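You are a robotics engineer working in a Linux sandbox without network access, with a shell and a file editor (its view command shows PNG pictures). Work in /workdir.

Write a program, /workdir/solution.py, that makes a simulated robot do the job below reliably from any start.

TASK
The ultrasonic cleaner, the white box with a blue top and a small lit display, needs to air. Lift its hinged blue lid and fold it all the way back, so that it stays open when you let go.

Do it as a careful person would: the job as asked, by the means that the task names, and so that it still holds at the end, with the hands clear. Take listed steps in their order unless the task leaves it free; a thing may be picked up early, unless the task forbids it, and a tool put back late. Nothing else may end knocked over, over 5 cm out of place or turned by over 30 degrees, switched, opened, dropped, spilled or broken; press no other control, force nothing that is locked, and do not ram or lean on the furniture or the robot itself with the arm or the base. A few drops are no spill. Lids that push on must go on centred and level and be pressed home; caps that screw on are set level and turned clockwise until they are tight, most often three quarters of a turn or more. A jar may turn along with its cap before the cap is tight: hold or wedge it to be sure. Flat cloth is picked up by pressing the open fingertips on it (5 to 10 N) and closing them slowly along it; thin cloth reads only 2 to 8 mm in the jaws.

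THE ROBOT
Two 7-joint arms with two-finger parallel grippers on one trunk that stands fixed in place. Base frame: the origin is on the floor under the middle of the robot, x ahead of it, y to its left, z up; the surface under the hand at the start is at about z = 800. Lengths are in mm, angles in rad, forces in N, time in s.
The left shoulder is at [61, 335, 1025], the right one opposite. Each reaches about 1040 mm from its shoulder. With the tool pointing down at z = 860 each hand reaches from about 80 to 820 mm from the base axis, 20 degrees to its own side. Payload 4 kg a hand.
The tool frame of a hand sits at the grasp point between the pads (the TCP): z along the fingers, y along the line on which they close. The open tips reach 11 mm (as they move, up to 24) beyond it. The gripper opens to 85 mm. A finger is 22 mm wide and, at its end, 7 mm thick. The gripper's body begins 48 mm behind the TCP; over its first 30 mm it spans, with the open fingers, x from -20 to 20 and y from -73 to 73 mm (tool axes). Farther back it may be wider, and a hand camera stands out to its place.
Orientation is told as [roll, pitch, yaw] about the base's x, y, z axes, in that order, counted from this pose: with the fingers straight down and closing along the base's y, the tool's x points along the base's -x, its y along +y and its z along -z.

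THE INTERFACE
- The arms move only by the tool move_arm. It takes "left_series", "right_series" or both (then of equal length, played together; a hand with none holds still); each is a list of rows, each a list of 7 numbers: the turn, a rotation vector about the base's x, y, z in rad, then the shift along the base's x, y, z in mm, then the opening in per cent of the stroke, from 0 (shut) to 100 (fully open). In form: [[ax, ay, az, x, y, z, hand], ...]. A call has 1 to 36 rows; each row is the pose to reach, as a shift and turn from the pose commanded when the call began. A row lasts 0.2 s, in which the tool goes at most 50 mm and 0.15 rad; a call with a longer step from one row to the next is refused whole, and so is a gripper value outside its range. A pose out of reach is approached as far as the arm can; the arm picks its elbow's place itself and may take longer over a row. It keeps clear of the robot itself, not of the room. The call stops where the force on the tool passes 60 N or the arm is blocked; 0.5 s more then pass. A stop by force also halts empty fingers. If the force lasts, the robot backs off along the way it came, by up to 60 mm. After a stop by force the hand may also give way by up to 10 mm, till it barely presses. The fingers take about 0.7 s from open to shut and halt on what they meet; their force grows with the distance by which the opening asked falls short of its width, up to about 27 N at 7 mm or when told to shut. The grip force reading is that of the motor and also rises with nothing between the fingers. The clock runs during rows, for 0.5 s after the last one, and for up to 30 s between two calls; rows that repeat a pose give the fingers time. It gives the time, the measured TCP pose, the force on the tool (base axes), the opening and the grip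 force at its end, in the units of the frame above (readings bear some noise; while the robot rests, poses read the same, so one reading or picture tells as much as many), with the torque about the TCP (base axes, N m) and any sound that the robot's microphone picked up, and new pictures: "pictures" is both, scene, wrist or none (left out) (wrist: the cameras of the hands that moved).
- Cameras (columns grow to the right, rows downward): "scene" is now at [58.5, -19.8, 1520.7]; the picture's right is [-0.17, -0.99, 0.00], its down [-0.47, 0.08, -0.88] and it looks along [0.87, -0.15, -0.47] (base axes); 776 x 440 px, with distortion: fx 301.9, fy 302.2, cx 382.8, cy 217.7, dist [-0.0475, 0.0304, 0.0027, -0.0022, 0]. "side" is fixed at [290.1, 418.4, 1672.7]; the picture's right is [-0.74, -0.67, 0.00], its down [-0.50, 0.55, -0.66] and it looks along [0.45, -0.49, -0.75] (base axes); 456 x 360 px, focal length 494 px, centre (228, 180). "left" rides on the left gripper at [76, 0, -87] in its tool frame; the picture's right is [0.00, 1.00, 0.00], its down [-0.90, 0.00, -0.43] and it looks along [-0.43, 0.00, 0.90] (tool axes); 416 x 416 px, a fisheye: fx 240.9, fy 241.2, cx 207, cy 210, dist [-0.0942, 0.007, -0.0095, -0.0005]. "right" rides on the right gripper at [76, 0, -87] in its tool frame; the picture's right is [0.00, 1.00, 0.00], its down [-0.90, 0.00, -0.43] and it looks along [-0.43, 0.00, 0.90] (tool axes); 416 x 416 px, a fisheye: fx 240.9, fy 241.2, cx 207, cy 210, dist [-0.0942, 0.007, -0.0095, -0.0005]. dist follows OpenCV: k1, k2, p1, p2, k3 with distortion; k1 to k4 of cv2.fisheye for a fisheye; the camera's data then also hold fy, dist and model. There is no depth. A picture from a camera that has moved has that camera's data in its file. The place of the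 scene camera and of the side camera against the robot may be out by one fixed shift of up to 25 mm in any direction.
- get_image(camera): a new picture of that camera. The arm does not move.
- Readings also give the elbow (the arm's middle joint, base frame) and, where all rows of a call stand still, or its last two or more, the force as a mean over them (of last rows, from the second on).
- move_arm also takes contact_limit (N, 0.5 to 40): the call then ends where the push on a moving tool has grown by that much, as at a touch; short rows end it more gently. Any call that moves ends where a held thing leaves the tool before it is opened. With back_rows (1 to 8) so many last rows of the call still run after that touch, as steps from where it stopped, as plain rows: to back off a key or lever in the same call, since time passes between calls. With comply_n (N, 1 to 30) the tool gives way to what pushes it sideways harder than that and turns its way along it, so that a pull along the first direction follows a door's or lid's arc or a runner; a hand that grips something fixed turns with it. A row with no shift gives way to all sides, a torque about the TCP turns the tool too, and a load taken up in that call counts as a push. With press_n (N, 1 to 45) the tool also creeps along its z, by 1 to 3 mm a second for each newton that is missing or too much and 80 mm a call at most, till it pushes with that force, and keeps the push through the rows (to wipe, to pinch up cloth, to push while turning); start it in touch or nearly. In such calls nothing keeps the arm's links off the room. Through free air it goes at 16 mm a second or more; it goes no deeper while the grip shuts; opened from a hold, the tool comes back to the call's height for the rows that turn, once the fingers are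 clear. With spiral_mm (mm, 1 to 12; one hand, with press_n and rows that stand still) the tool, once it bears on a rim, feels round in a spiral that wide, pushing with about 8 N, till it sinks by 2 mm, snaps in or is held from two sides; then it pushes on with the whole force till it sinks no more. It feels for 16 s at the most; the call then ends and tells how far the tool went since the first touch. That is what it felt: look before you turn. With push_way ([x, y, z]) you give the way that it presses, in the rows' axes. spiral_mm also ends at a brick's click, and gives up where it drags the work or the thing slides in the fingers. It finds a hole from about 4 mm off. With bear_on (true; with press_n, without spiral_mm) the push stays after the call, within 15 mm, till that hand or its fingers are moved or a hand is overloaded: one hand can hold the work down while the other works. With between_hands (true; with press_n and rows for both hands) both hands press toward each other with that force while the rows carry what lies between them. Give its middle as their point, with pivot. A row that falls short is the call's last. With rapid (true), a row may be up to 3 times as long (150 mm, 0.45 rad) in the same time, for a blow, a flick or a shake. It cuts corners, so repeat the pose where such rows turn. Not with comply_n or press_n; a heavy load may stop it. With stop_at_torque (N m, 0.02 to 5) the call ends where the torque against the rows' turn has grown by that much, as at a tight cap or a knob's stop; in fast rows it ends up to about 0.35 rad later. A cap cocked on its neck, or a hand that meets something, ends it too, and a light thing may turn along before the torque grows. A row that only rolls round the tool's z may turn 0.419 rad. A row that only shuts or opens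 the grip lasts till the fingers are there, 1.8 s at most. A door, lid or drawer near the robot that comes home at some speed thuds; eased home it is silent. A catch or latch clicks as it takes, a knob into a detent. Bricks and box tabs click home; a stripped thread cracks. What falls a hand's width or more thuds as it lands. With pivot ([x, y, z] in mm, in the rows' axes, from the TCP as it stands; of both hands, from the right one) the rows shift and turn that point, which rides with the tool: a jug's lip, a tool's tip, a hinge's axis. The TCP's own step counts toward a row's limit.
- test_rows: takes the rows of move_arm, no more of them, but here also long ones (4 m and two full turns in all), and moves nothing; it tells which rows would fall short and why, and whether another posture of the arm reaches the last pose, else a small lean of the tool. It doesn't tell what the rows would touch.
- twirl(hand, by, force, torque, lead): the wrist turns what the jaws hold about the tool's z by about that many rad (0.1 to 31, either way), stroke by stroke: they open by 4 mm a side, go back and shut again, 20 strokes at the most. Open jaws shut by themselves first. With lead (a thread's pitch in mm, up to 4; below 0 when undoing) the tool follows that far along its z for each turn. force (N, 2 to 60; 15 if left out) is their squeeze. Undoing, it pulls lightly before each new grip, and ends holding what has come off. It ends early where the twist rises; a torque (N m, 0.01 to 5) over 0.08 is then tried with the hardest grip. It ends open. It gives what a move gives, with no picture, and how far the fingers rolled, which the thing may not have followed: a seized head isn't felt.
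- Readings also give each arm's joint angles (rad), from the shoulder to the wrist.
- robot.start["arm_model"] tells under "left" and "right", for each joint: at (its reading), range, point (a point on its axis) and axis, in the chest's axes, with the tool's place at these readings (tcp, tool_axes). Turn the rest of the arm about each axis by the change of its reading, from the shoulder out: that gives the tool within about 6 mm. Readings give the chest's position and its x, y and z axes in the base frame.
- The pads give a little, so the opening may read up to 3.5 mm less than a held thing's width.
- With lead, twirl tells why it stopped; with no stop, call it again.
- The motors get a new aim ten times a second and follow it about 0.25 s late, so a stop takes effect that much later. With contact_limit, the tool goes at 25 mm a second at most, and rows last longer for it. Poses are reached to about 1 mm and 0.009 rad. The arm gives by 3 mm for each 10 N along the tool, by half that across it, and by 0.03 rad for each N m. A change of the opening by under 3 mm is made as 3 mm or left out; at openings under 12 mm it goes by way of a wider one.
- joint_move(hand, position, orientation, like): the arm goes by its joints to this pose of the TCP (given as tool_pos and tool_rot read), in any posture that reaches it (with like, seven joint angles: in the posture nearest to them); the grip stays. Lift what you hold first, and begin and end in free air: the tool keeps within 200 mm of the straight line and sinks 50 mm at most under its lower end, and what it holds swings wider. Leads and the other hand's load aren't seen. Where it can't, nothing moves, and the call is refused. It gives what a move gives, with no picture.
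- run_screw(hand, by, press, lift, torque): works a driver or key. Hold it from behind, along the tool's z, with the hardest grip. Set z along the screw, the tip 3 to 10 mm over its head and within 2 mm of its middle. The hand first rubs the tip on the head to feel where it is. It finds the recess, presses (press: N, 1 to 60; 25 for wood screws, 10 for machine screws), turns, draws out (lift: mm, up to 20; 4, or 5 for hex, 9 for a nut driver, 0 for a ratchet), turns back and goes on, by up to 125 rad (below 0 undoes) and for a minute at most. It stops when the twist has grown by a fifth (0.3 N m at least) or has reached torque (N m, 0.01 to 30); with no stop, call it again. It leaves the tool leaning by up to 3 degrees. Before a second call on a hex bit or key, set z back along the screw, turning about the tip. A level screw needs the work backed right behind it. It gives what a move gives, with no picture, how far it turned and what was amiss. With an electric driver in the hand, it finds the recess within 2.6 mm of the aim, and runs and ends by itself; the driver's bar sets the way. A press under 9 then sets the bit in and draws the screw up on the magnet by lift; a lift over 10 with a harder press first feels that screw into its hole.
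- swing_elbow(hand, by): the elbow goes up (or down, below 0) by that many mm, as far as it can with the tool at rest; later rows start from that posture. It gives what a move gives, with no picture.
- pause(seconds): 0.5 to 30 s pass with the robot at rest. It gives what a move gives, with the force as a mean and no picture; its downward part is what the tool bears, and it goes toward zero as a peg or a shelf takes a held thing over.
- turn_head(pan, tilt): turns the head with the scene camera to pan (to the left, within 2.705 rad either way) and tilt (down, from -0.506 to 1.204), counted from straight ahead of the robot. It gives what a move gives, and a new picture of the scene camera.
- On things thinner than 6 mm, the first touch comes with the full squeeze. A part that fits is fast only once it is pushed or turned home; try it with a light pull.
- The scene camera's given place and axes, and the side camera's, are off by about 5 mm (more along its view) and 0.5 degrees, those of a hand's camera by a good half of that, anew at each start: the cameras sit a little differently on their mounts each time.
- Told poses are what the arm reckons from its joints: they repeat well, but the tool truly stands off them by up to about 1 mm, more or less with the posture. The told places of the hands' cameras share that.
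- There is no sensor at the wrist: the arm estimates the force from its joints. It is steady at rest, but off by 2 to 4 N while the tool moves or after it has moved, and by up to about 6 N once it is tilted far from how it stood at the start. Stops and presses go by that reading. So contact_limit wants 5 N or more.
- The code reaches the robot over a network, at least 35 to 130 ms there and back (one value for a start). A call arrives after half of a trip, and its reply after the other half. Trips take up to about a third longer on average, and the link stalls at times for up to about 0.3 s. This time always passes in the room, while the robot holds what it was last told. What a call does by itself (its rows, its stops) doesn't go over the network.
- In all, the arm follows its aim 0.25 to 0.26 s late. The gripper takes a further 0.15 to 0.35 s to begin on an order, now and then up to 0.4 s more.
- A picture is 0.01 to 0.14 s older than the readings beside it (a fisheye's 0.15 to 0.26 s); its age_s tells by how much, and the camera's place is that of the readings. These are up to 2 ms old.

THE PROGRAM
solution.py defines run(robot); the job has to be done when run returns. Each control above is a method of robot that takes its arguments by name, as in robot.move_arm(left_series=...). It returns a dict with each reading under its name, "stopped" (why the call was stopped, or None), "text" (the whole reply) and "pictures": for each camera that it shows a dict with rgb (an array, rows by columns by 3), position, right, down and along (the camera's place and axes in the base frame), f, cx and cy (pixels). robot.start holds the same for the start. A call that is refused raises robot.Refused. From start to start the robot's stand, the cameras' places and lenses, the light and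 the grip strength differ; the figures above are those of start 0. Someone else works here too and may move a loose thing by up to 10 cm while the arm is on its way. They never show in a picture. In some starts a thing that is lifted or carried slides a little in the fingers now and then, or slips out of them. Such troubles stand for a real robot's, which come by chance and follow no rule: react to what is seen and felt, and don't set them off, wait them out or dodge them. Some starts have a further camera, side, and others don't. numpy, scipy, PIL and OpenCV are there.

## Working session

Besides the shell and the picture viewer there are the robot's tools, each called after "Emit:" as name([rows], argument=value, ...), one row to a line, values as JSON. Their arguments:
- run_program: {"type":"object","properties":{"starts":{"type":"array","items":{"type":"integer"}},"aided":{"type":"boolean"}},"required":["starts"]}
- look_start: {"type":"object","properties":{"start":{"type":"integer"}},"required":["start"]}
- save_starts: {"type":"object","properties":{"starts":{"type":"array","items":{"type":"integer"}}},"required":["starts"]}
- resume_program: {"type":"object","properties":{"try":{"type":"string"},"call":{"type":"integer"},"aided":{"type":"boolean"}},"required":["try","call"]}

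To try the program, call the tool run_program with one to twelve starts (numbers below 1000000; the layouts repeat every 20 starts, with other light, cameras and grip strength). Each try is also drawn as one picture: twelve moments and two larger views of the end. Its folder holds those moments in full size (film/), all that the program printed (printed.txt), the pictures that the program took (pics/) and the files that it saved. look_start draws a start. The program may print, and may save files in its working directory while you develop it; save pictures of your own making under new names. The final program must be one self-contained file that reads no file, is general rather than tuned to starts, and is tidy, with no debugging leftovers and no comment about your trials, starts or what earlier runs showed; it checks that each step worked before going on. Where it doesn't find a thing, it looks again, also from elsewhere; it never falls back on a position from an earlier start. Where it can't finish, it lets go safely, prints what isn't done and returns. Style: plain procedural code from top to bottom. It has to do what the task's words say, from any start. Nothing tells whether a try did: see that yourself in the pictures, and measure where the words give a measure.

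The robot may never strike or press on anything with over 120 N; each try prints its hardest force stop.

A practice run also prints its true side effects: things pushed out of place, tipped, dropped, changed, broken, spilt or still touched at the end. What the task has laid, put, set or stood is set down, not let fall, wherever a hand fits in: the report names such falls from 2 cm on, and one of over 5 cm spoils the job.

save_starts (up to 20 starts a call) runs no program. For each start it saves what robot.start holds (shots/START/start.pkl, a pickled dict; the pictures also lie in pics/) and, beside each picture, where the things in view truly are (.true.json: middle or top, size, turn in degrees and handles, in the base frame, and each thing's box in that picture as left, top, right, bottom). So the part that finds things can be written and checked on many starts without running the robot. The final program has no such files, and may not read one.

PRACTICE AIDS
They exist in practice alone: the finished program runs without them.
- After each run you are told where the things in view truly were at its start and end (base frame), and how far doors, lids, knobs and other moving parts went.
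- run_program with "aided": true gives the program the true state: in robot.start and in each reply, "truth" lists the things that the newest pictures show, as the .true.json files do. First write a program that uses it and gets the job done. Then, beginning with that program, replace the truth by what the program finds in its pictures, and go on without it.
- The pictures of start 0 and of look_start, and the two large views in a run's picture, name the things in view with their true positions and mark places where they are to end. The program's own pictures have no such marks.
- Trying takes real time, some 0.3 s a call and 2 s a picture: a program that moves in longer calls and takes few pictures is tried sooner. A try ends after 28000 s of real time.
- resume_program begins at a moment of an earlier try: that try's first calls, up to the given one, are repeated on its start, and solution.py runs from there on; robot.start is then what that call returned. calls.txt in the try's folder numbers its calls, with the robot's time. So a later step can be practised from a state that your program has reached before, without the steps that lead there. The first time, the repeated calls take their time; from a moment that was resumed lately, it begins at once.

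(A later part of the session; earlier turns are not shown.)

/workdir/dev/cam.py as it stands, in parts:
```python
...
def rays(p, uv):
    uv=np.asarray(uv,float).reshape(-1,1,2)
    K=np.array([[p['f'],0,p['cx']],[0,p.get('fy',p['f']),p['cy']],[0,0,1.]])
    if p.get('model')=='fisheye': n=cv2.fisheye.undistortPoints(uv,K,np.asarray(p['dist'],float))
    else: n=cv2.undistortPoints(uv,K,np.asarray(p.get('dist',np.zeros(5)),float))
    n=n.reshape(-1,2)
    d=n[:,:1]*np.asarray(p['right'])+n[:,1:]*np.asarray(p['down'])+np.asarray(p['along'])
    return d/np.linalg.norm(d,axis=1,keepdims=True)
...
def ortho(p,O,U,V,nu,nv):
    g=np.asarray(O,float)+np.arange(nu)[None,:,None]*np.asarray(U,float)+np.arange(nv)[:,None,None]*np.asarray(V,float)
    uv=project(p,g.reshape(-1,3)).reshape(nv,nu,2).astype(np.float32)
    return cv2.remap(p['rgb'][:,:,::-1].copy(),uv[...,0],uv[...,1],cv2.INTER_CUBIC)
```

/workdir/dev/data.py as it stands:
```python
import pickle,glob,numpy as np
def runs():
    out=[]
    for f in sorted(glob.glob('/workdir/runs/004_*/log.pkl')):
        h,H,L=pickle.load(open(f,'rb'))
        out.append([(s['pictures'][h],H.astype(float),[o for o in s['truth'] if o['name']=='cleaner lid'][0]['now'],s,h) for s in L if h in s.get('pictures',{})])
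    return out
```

View /workdir/dev/w.png

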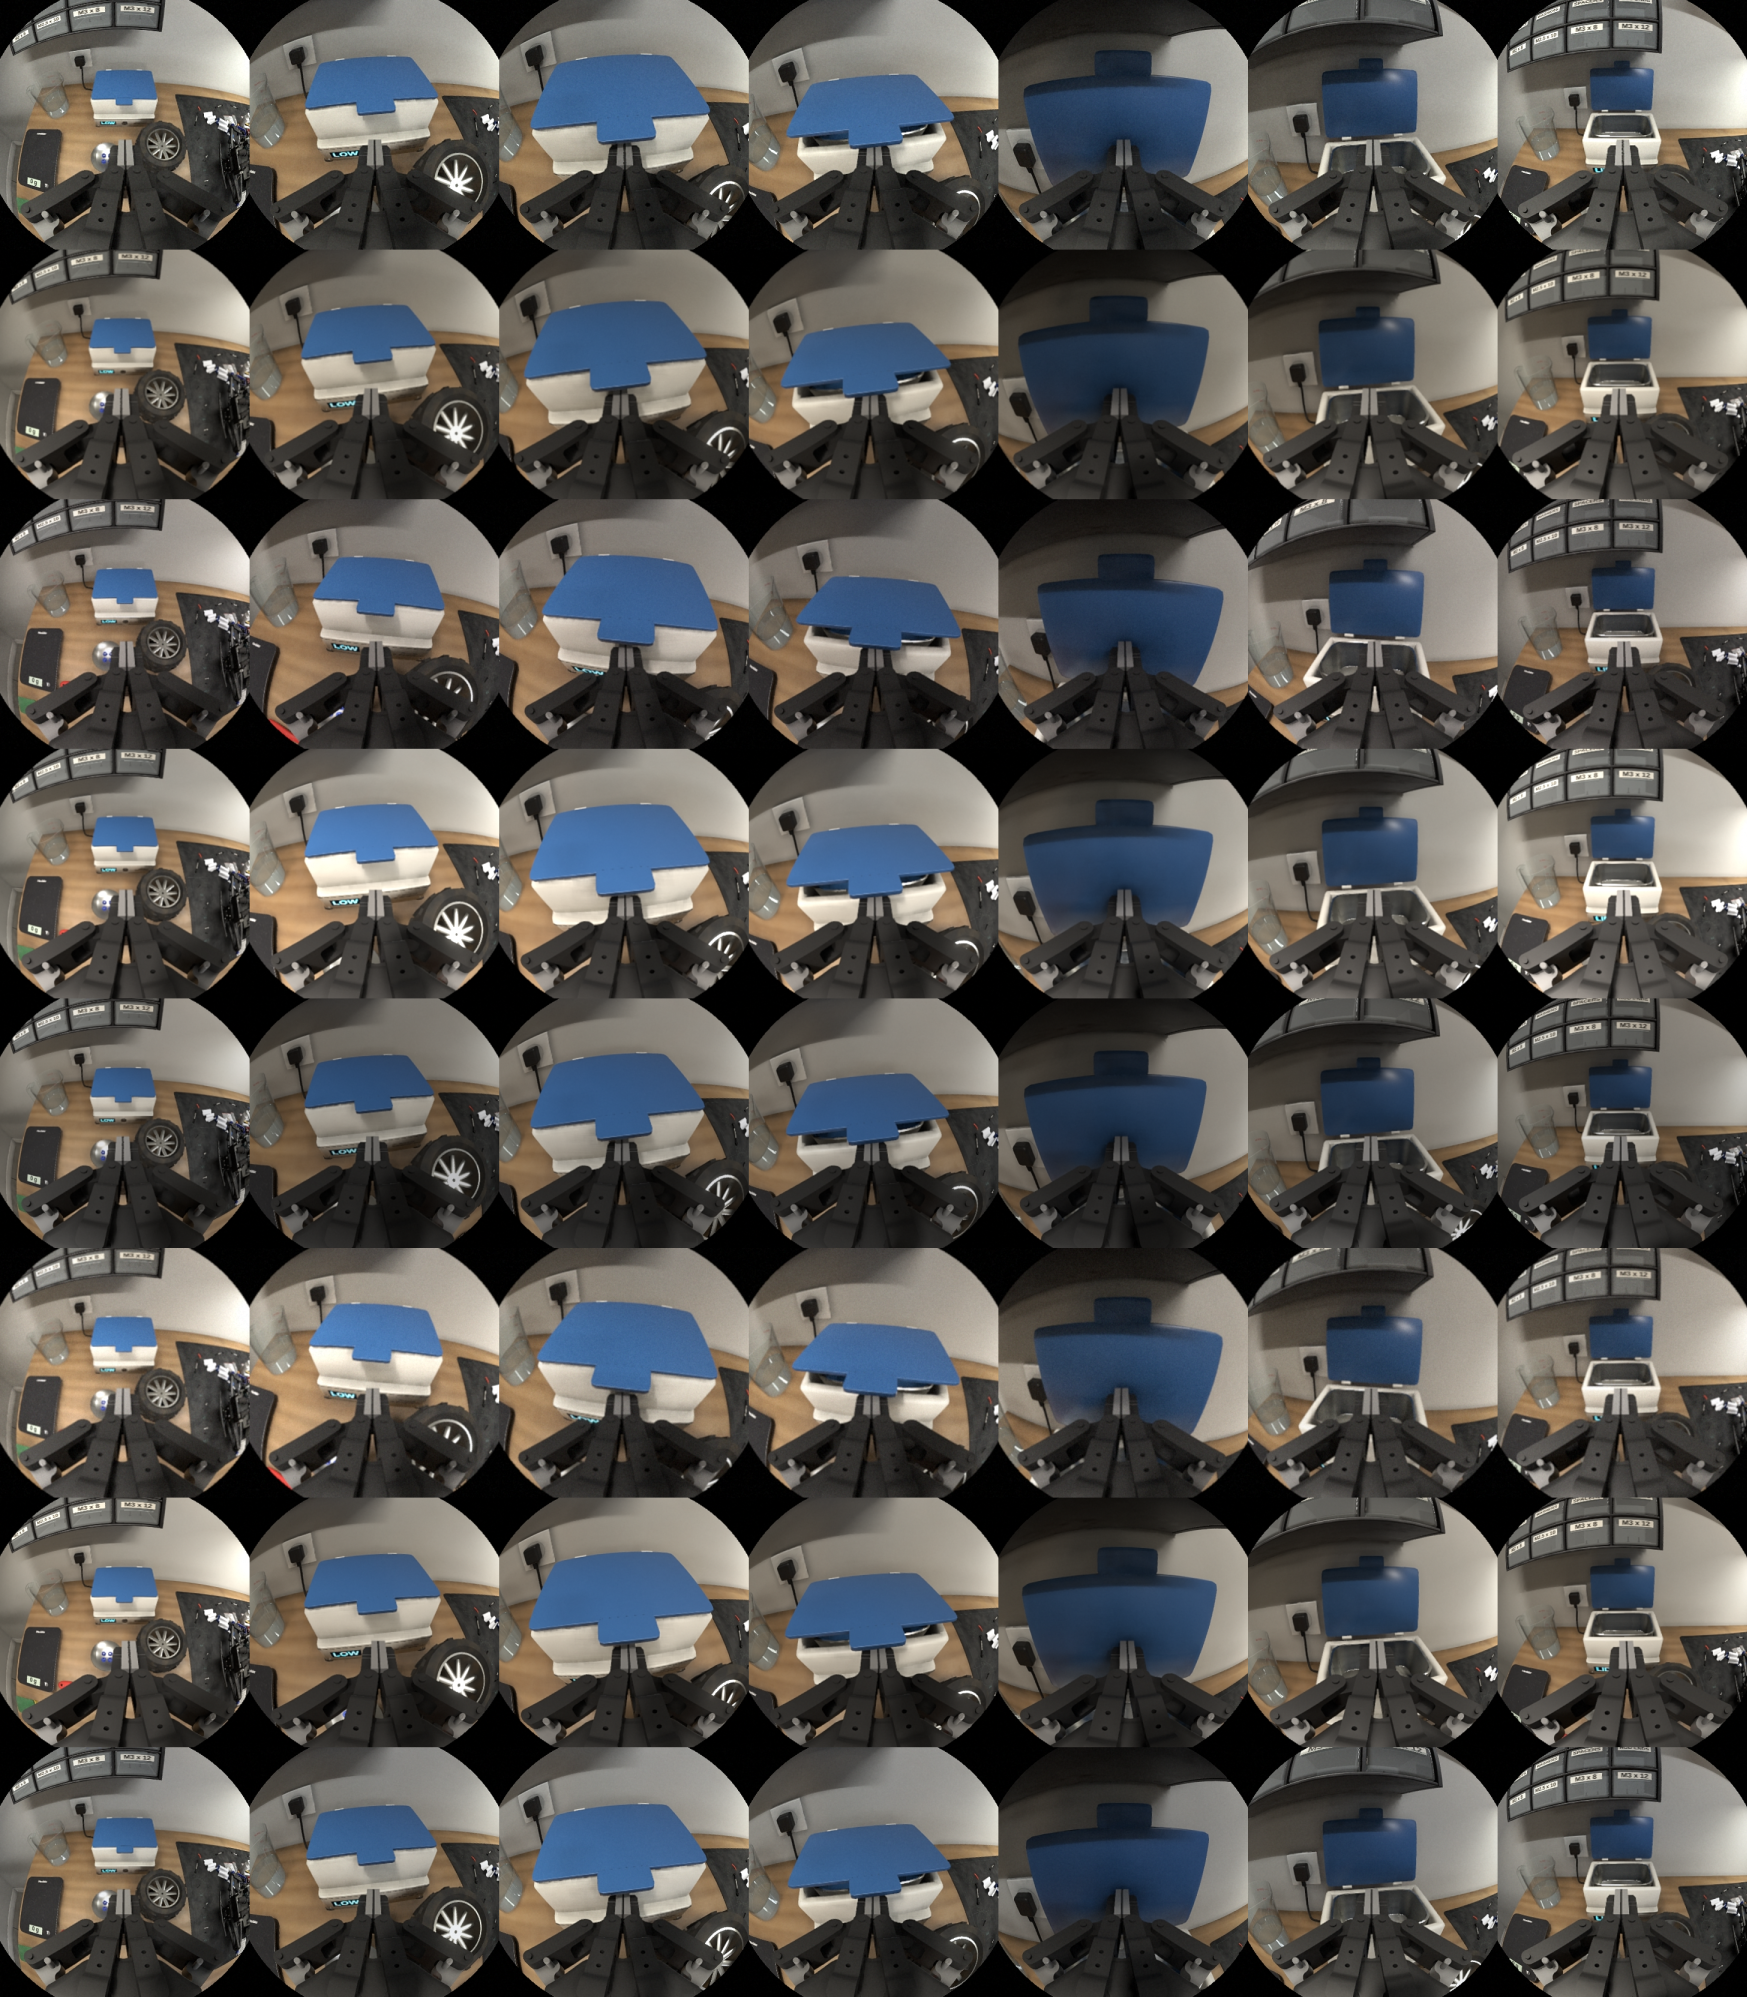

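View /workdir/dev/w2.png

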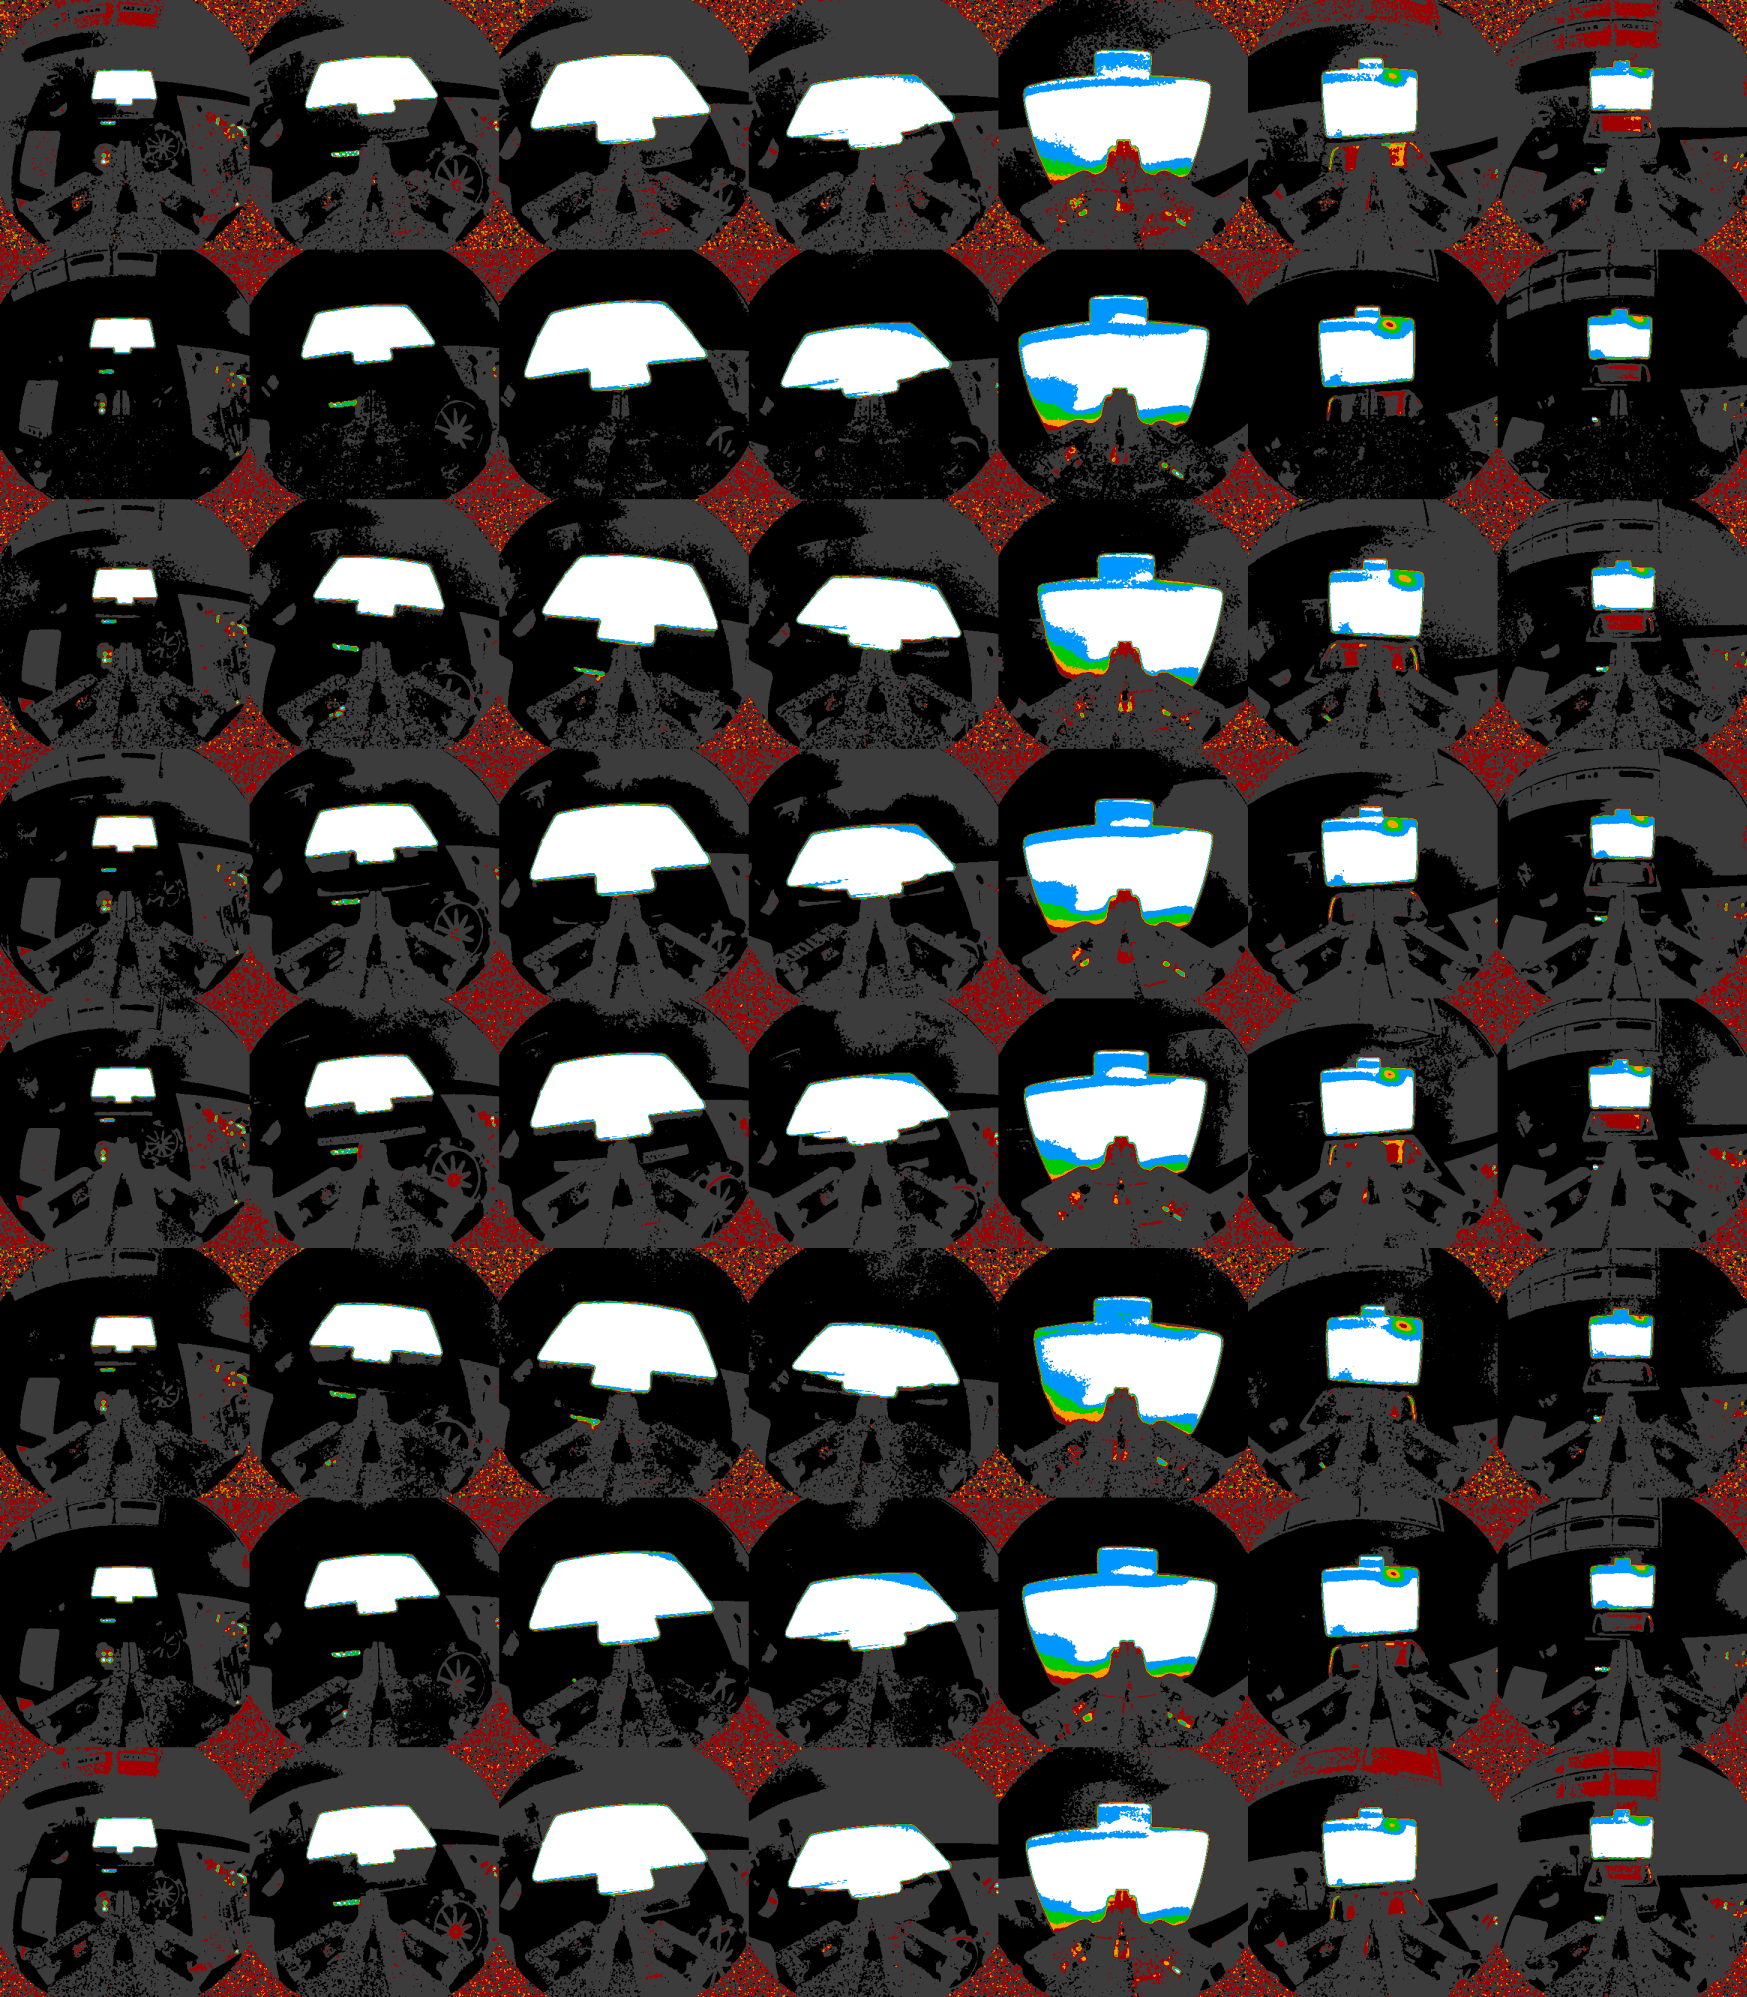

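```bash
cd /workdir/dev; cat > fitdims.py <<'E'
from cam import *
from data import runs
from scipy.optimize import least_squares
from scipy.spatial.transform import Rotation as Rot
from scipy.sparse import lil_matrix
import itertools
def blue(rgb):
    r,g,b=np.moveaxis(cv2.GaussianBlur(rgb.astype(np.float32),(0,0),0.8),2,0)
    return ((b-r)/(b+r+10)>0.11).astype(np.uint8)
def gap(p,corners,d):
    v=corners-p['position']
    flat=np.stack([v@p['right'],v@p['down']],1)/(v@p['along'])[:,None]
    v=v[cv2.convexHull(flat.astype(np.float32),returnPoints=False).ravel()]
    n=np.cross(v,np.roll(v,-1,0)); n/=np.linalg.norm(n,axis=1,keepdims=True)
    n*=-np.sign(n@v.mean(0))[:,None]
    return (d@n.T).max(1)*p['f']
def slab(x0,x1,w,z0,z1,c):
    return np.array([(x,s*y,z) for x,y in ((x0,w/2-c),(x0+c,w/2),(x1-c,w/2),(x1,w/2-c)) for s in(-1,1) for z in (z0,z1)],float)
data=[]
for i,r in enumerate(runs()):
    for p,H,a,s,h in r:
        m=blue(p['rgb']); n,l,st,c=cv2.connectedComponentsWithStats(m);k=1+np.argmax(st[1:,4]);m=(l==k).astype(np.uint8)
        big=cv2.resize(m,None,fx=4,fy=4,interpolation=cv2.INTER_NEAREST)
        c=max(cv2.findContours(big,cv2.RETR_EXTERNAL,cv2.CHAIN_APPROX_NONE)[0],key=len)[::15,0]/4-0.375
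        c=c[(c[:,1]<265)&~((c[:,1]>225)&(abs(c[:,0]-205)<32))]
        data.append((i,p,H,a,rays(p,c)))
def res(x,split=False):
    W,back,D,TW,T,lo,hi,tlo,thi,c,tc=x[:11]; out=[]
    for i,p,H,a,d in data:
        e=x[11+6*i:17+6*i]
        A=np.stack([p['right'],p['down'],p['along']],1)
        p=dict(p,position=p['position']+A@e[:3]); d=d@Rot.from_rotvec(A@e[3:]*0.002).as_matrix().T
        R=Rot.from_euler('y',a,degrees=True).as_matrix()
        g=np.minimum(gap(p,slab(-D,-back,W,lo,hi,c)@R.T+H,d),gap(p,slab(-T,-D+10,TW,tlo,thi,tc)@R.T+H,d))
        out.append(g)
    if split: return out
    return np.r_[np.concatenate(out),x[11:]/1.5]
x0=np.r_[176,4,126,42,146,0,4,-1,5,3,2,np.zeros(48)]
def jac(x):
    f=res(x);return np.stack([(res(x+0.05*e)-f)/0.05 for e in np.eye(len(x))],1)
r=least_squares(res,x0,jac,loss='soft_l1',f_scale=0.7,max_nfev=25)
np.set_printoptions(precision=1,suppress=True,linewidth=200)
print('W,back,D,TW,T,lo,hi,tlo,thi,c,tc',r.x[:11]);print(r.x[11:].reshape(-1,6))
np.set_printoptions(precision=2)
print(np.array([np.median(abs(g)) for g in res(r.x,True)]).reshape(8,-1))
E
time python3 fitdims.py
```

```text
W,back,D,TW,T,lo,hi,tlo,thi,c,tc [178.4   4.3 128.2  43.1 148.6  -0.2   3.3   0.7   5.2   5.    3. ]
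[[-2.4  0.6  1.5 -0.5  1.8  0.4]
 [ 0.7  1.8  4.4  0.3  6.1  0.4]
 [-2.2 -2.4 -2.  -0.1 -0.1  1.9]
 [-0.9 -2.1  2.  -3.8  1.4 -1.8]
 [ 0.8  1.1 -4.1 -1.7  4.8 -0. ]
 [ 0.7 -0.9  1.1 -4.6  1.4 -0.6]
 [-1.9 -2.2  5.9 -0.3  1.1  1.7]
 [-2.6 -3.  -2.5 -0.5  1.5 -0.4]]
[[0.28 0.33 0.29 0.33 0.41 0.59 0.29 0.34 0.34]
 [0.45 0.3  0.28 0.34 0.43 0.4  0.31 0.39 0.47]
 [0.37 0.33 0.3  0.34 0.45 0.46 0.5  0.33 0.48]
 [0.52 0.23 0.71 0.35 0.57 0.36 0.53 0.34 0.47]
 [0.6  0.3  0.26 0.32 0.4  0.33 0.32 0.47 0.55]
 [0.35 0.25 0.28 0.3  0.45 0.49 0.34 0.37 0.59]
 [0.4  0.27 0.27 0.54 0.49 0.32 0.35 0.33 0.69]
 [0.28 0.48 0.29 0.47 0.53 0.46 0.57 0.5  0.38]]
real	0m9.045s
user	0m11.142s
sys	0m0.180s
```

```bash
cd /workdir/dev; python3 -c "
from cam import *
from data import runs
R=runs()
ims=[]
for r in (R[0],R[2],R[3],R[5]):
    p,H,a,s,h=r[8]
    im=ortho(p,[1010,H[1]+110,912],[0,-0.5,0],[-0.5,0,0],440,400)
    for x in range(840,1010,10): cv2.line(im,(0,(1010-x)*2),(30,(1010-x)*2),(0,255,0),1); cv2.putText(im,str(x),(32,(1010-x)*2+4),0,.35,(0,0,255))
    p,H,a,s,h=r[1]
    im2=ortho(p,[1010,H[1]+110,913],[0,-0.5,0],[-0.5,0,0],440,400)
    for x in range(840,1010,10): cv2.line(im2,(0,(1010-x)*2),(30,(1010-x)*2),(0,255,0),1); cv2.putText(im2,str(x),(32,(1010-x)*2+4),0,.35,(0,0,255))
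    ims.append(np.vstack([im,im2]))
cv2.imwrite('w.png',np.hstack(ims))
"
```

```text
(no output)
```

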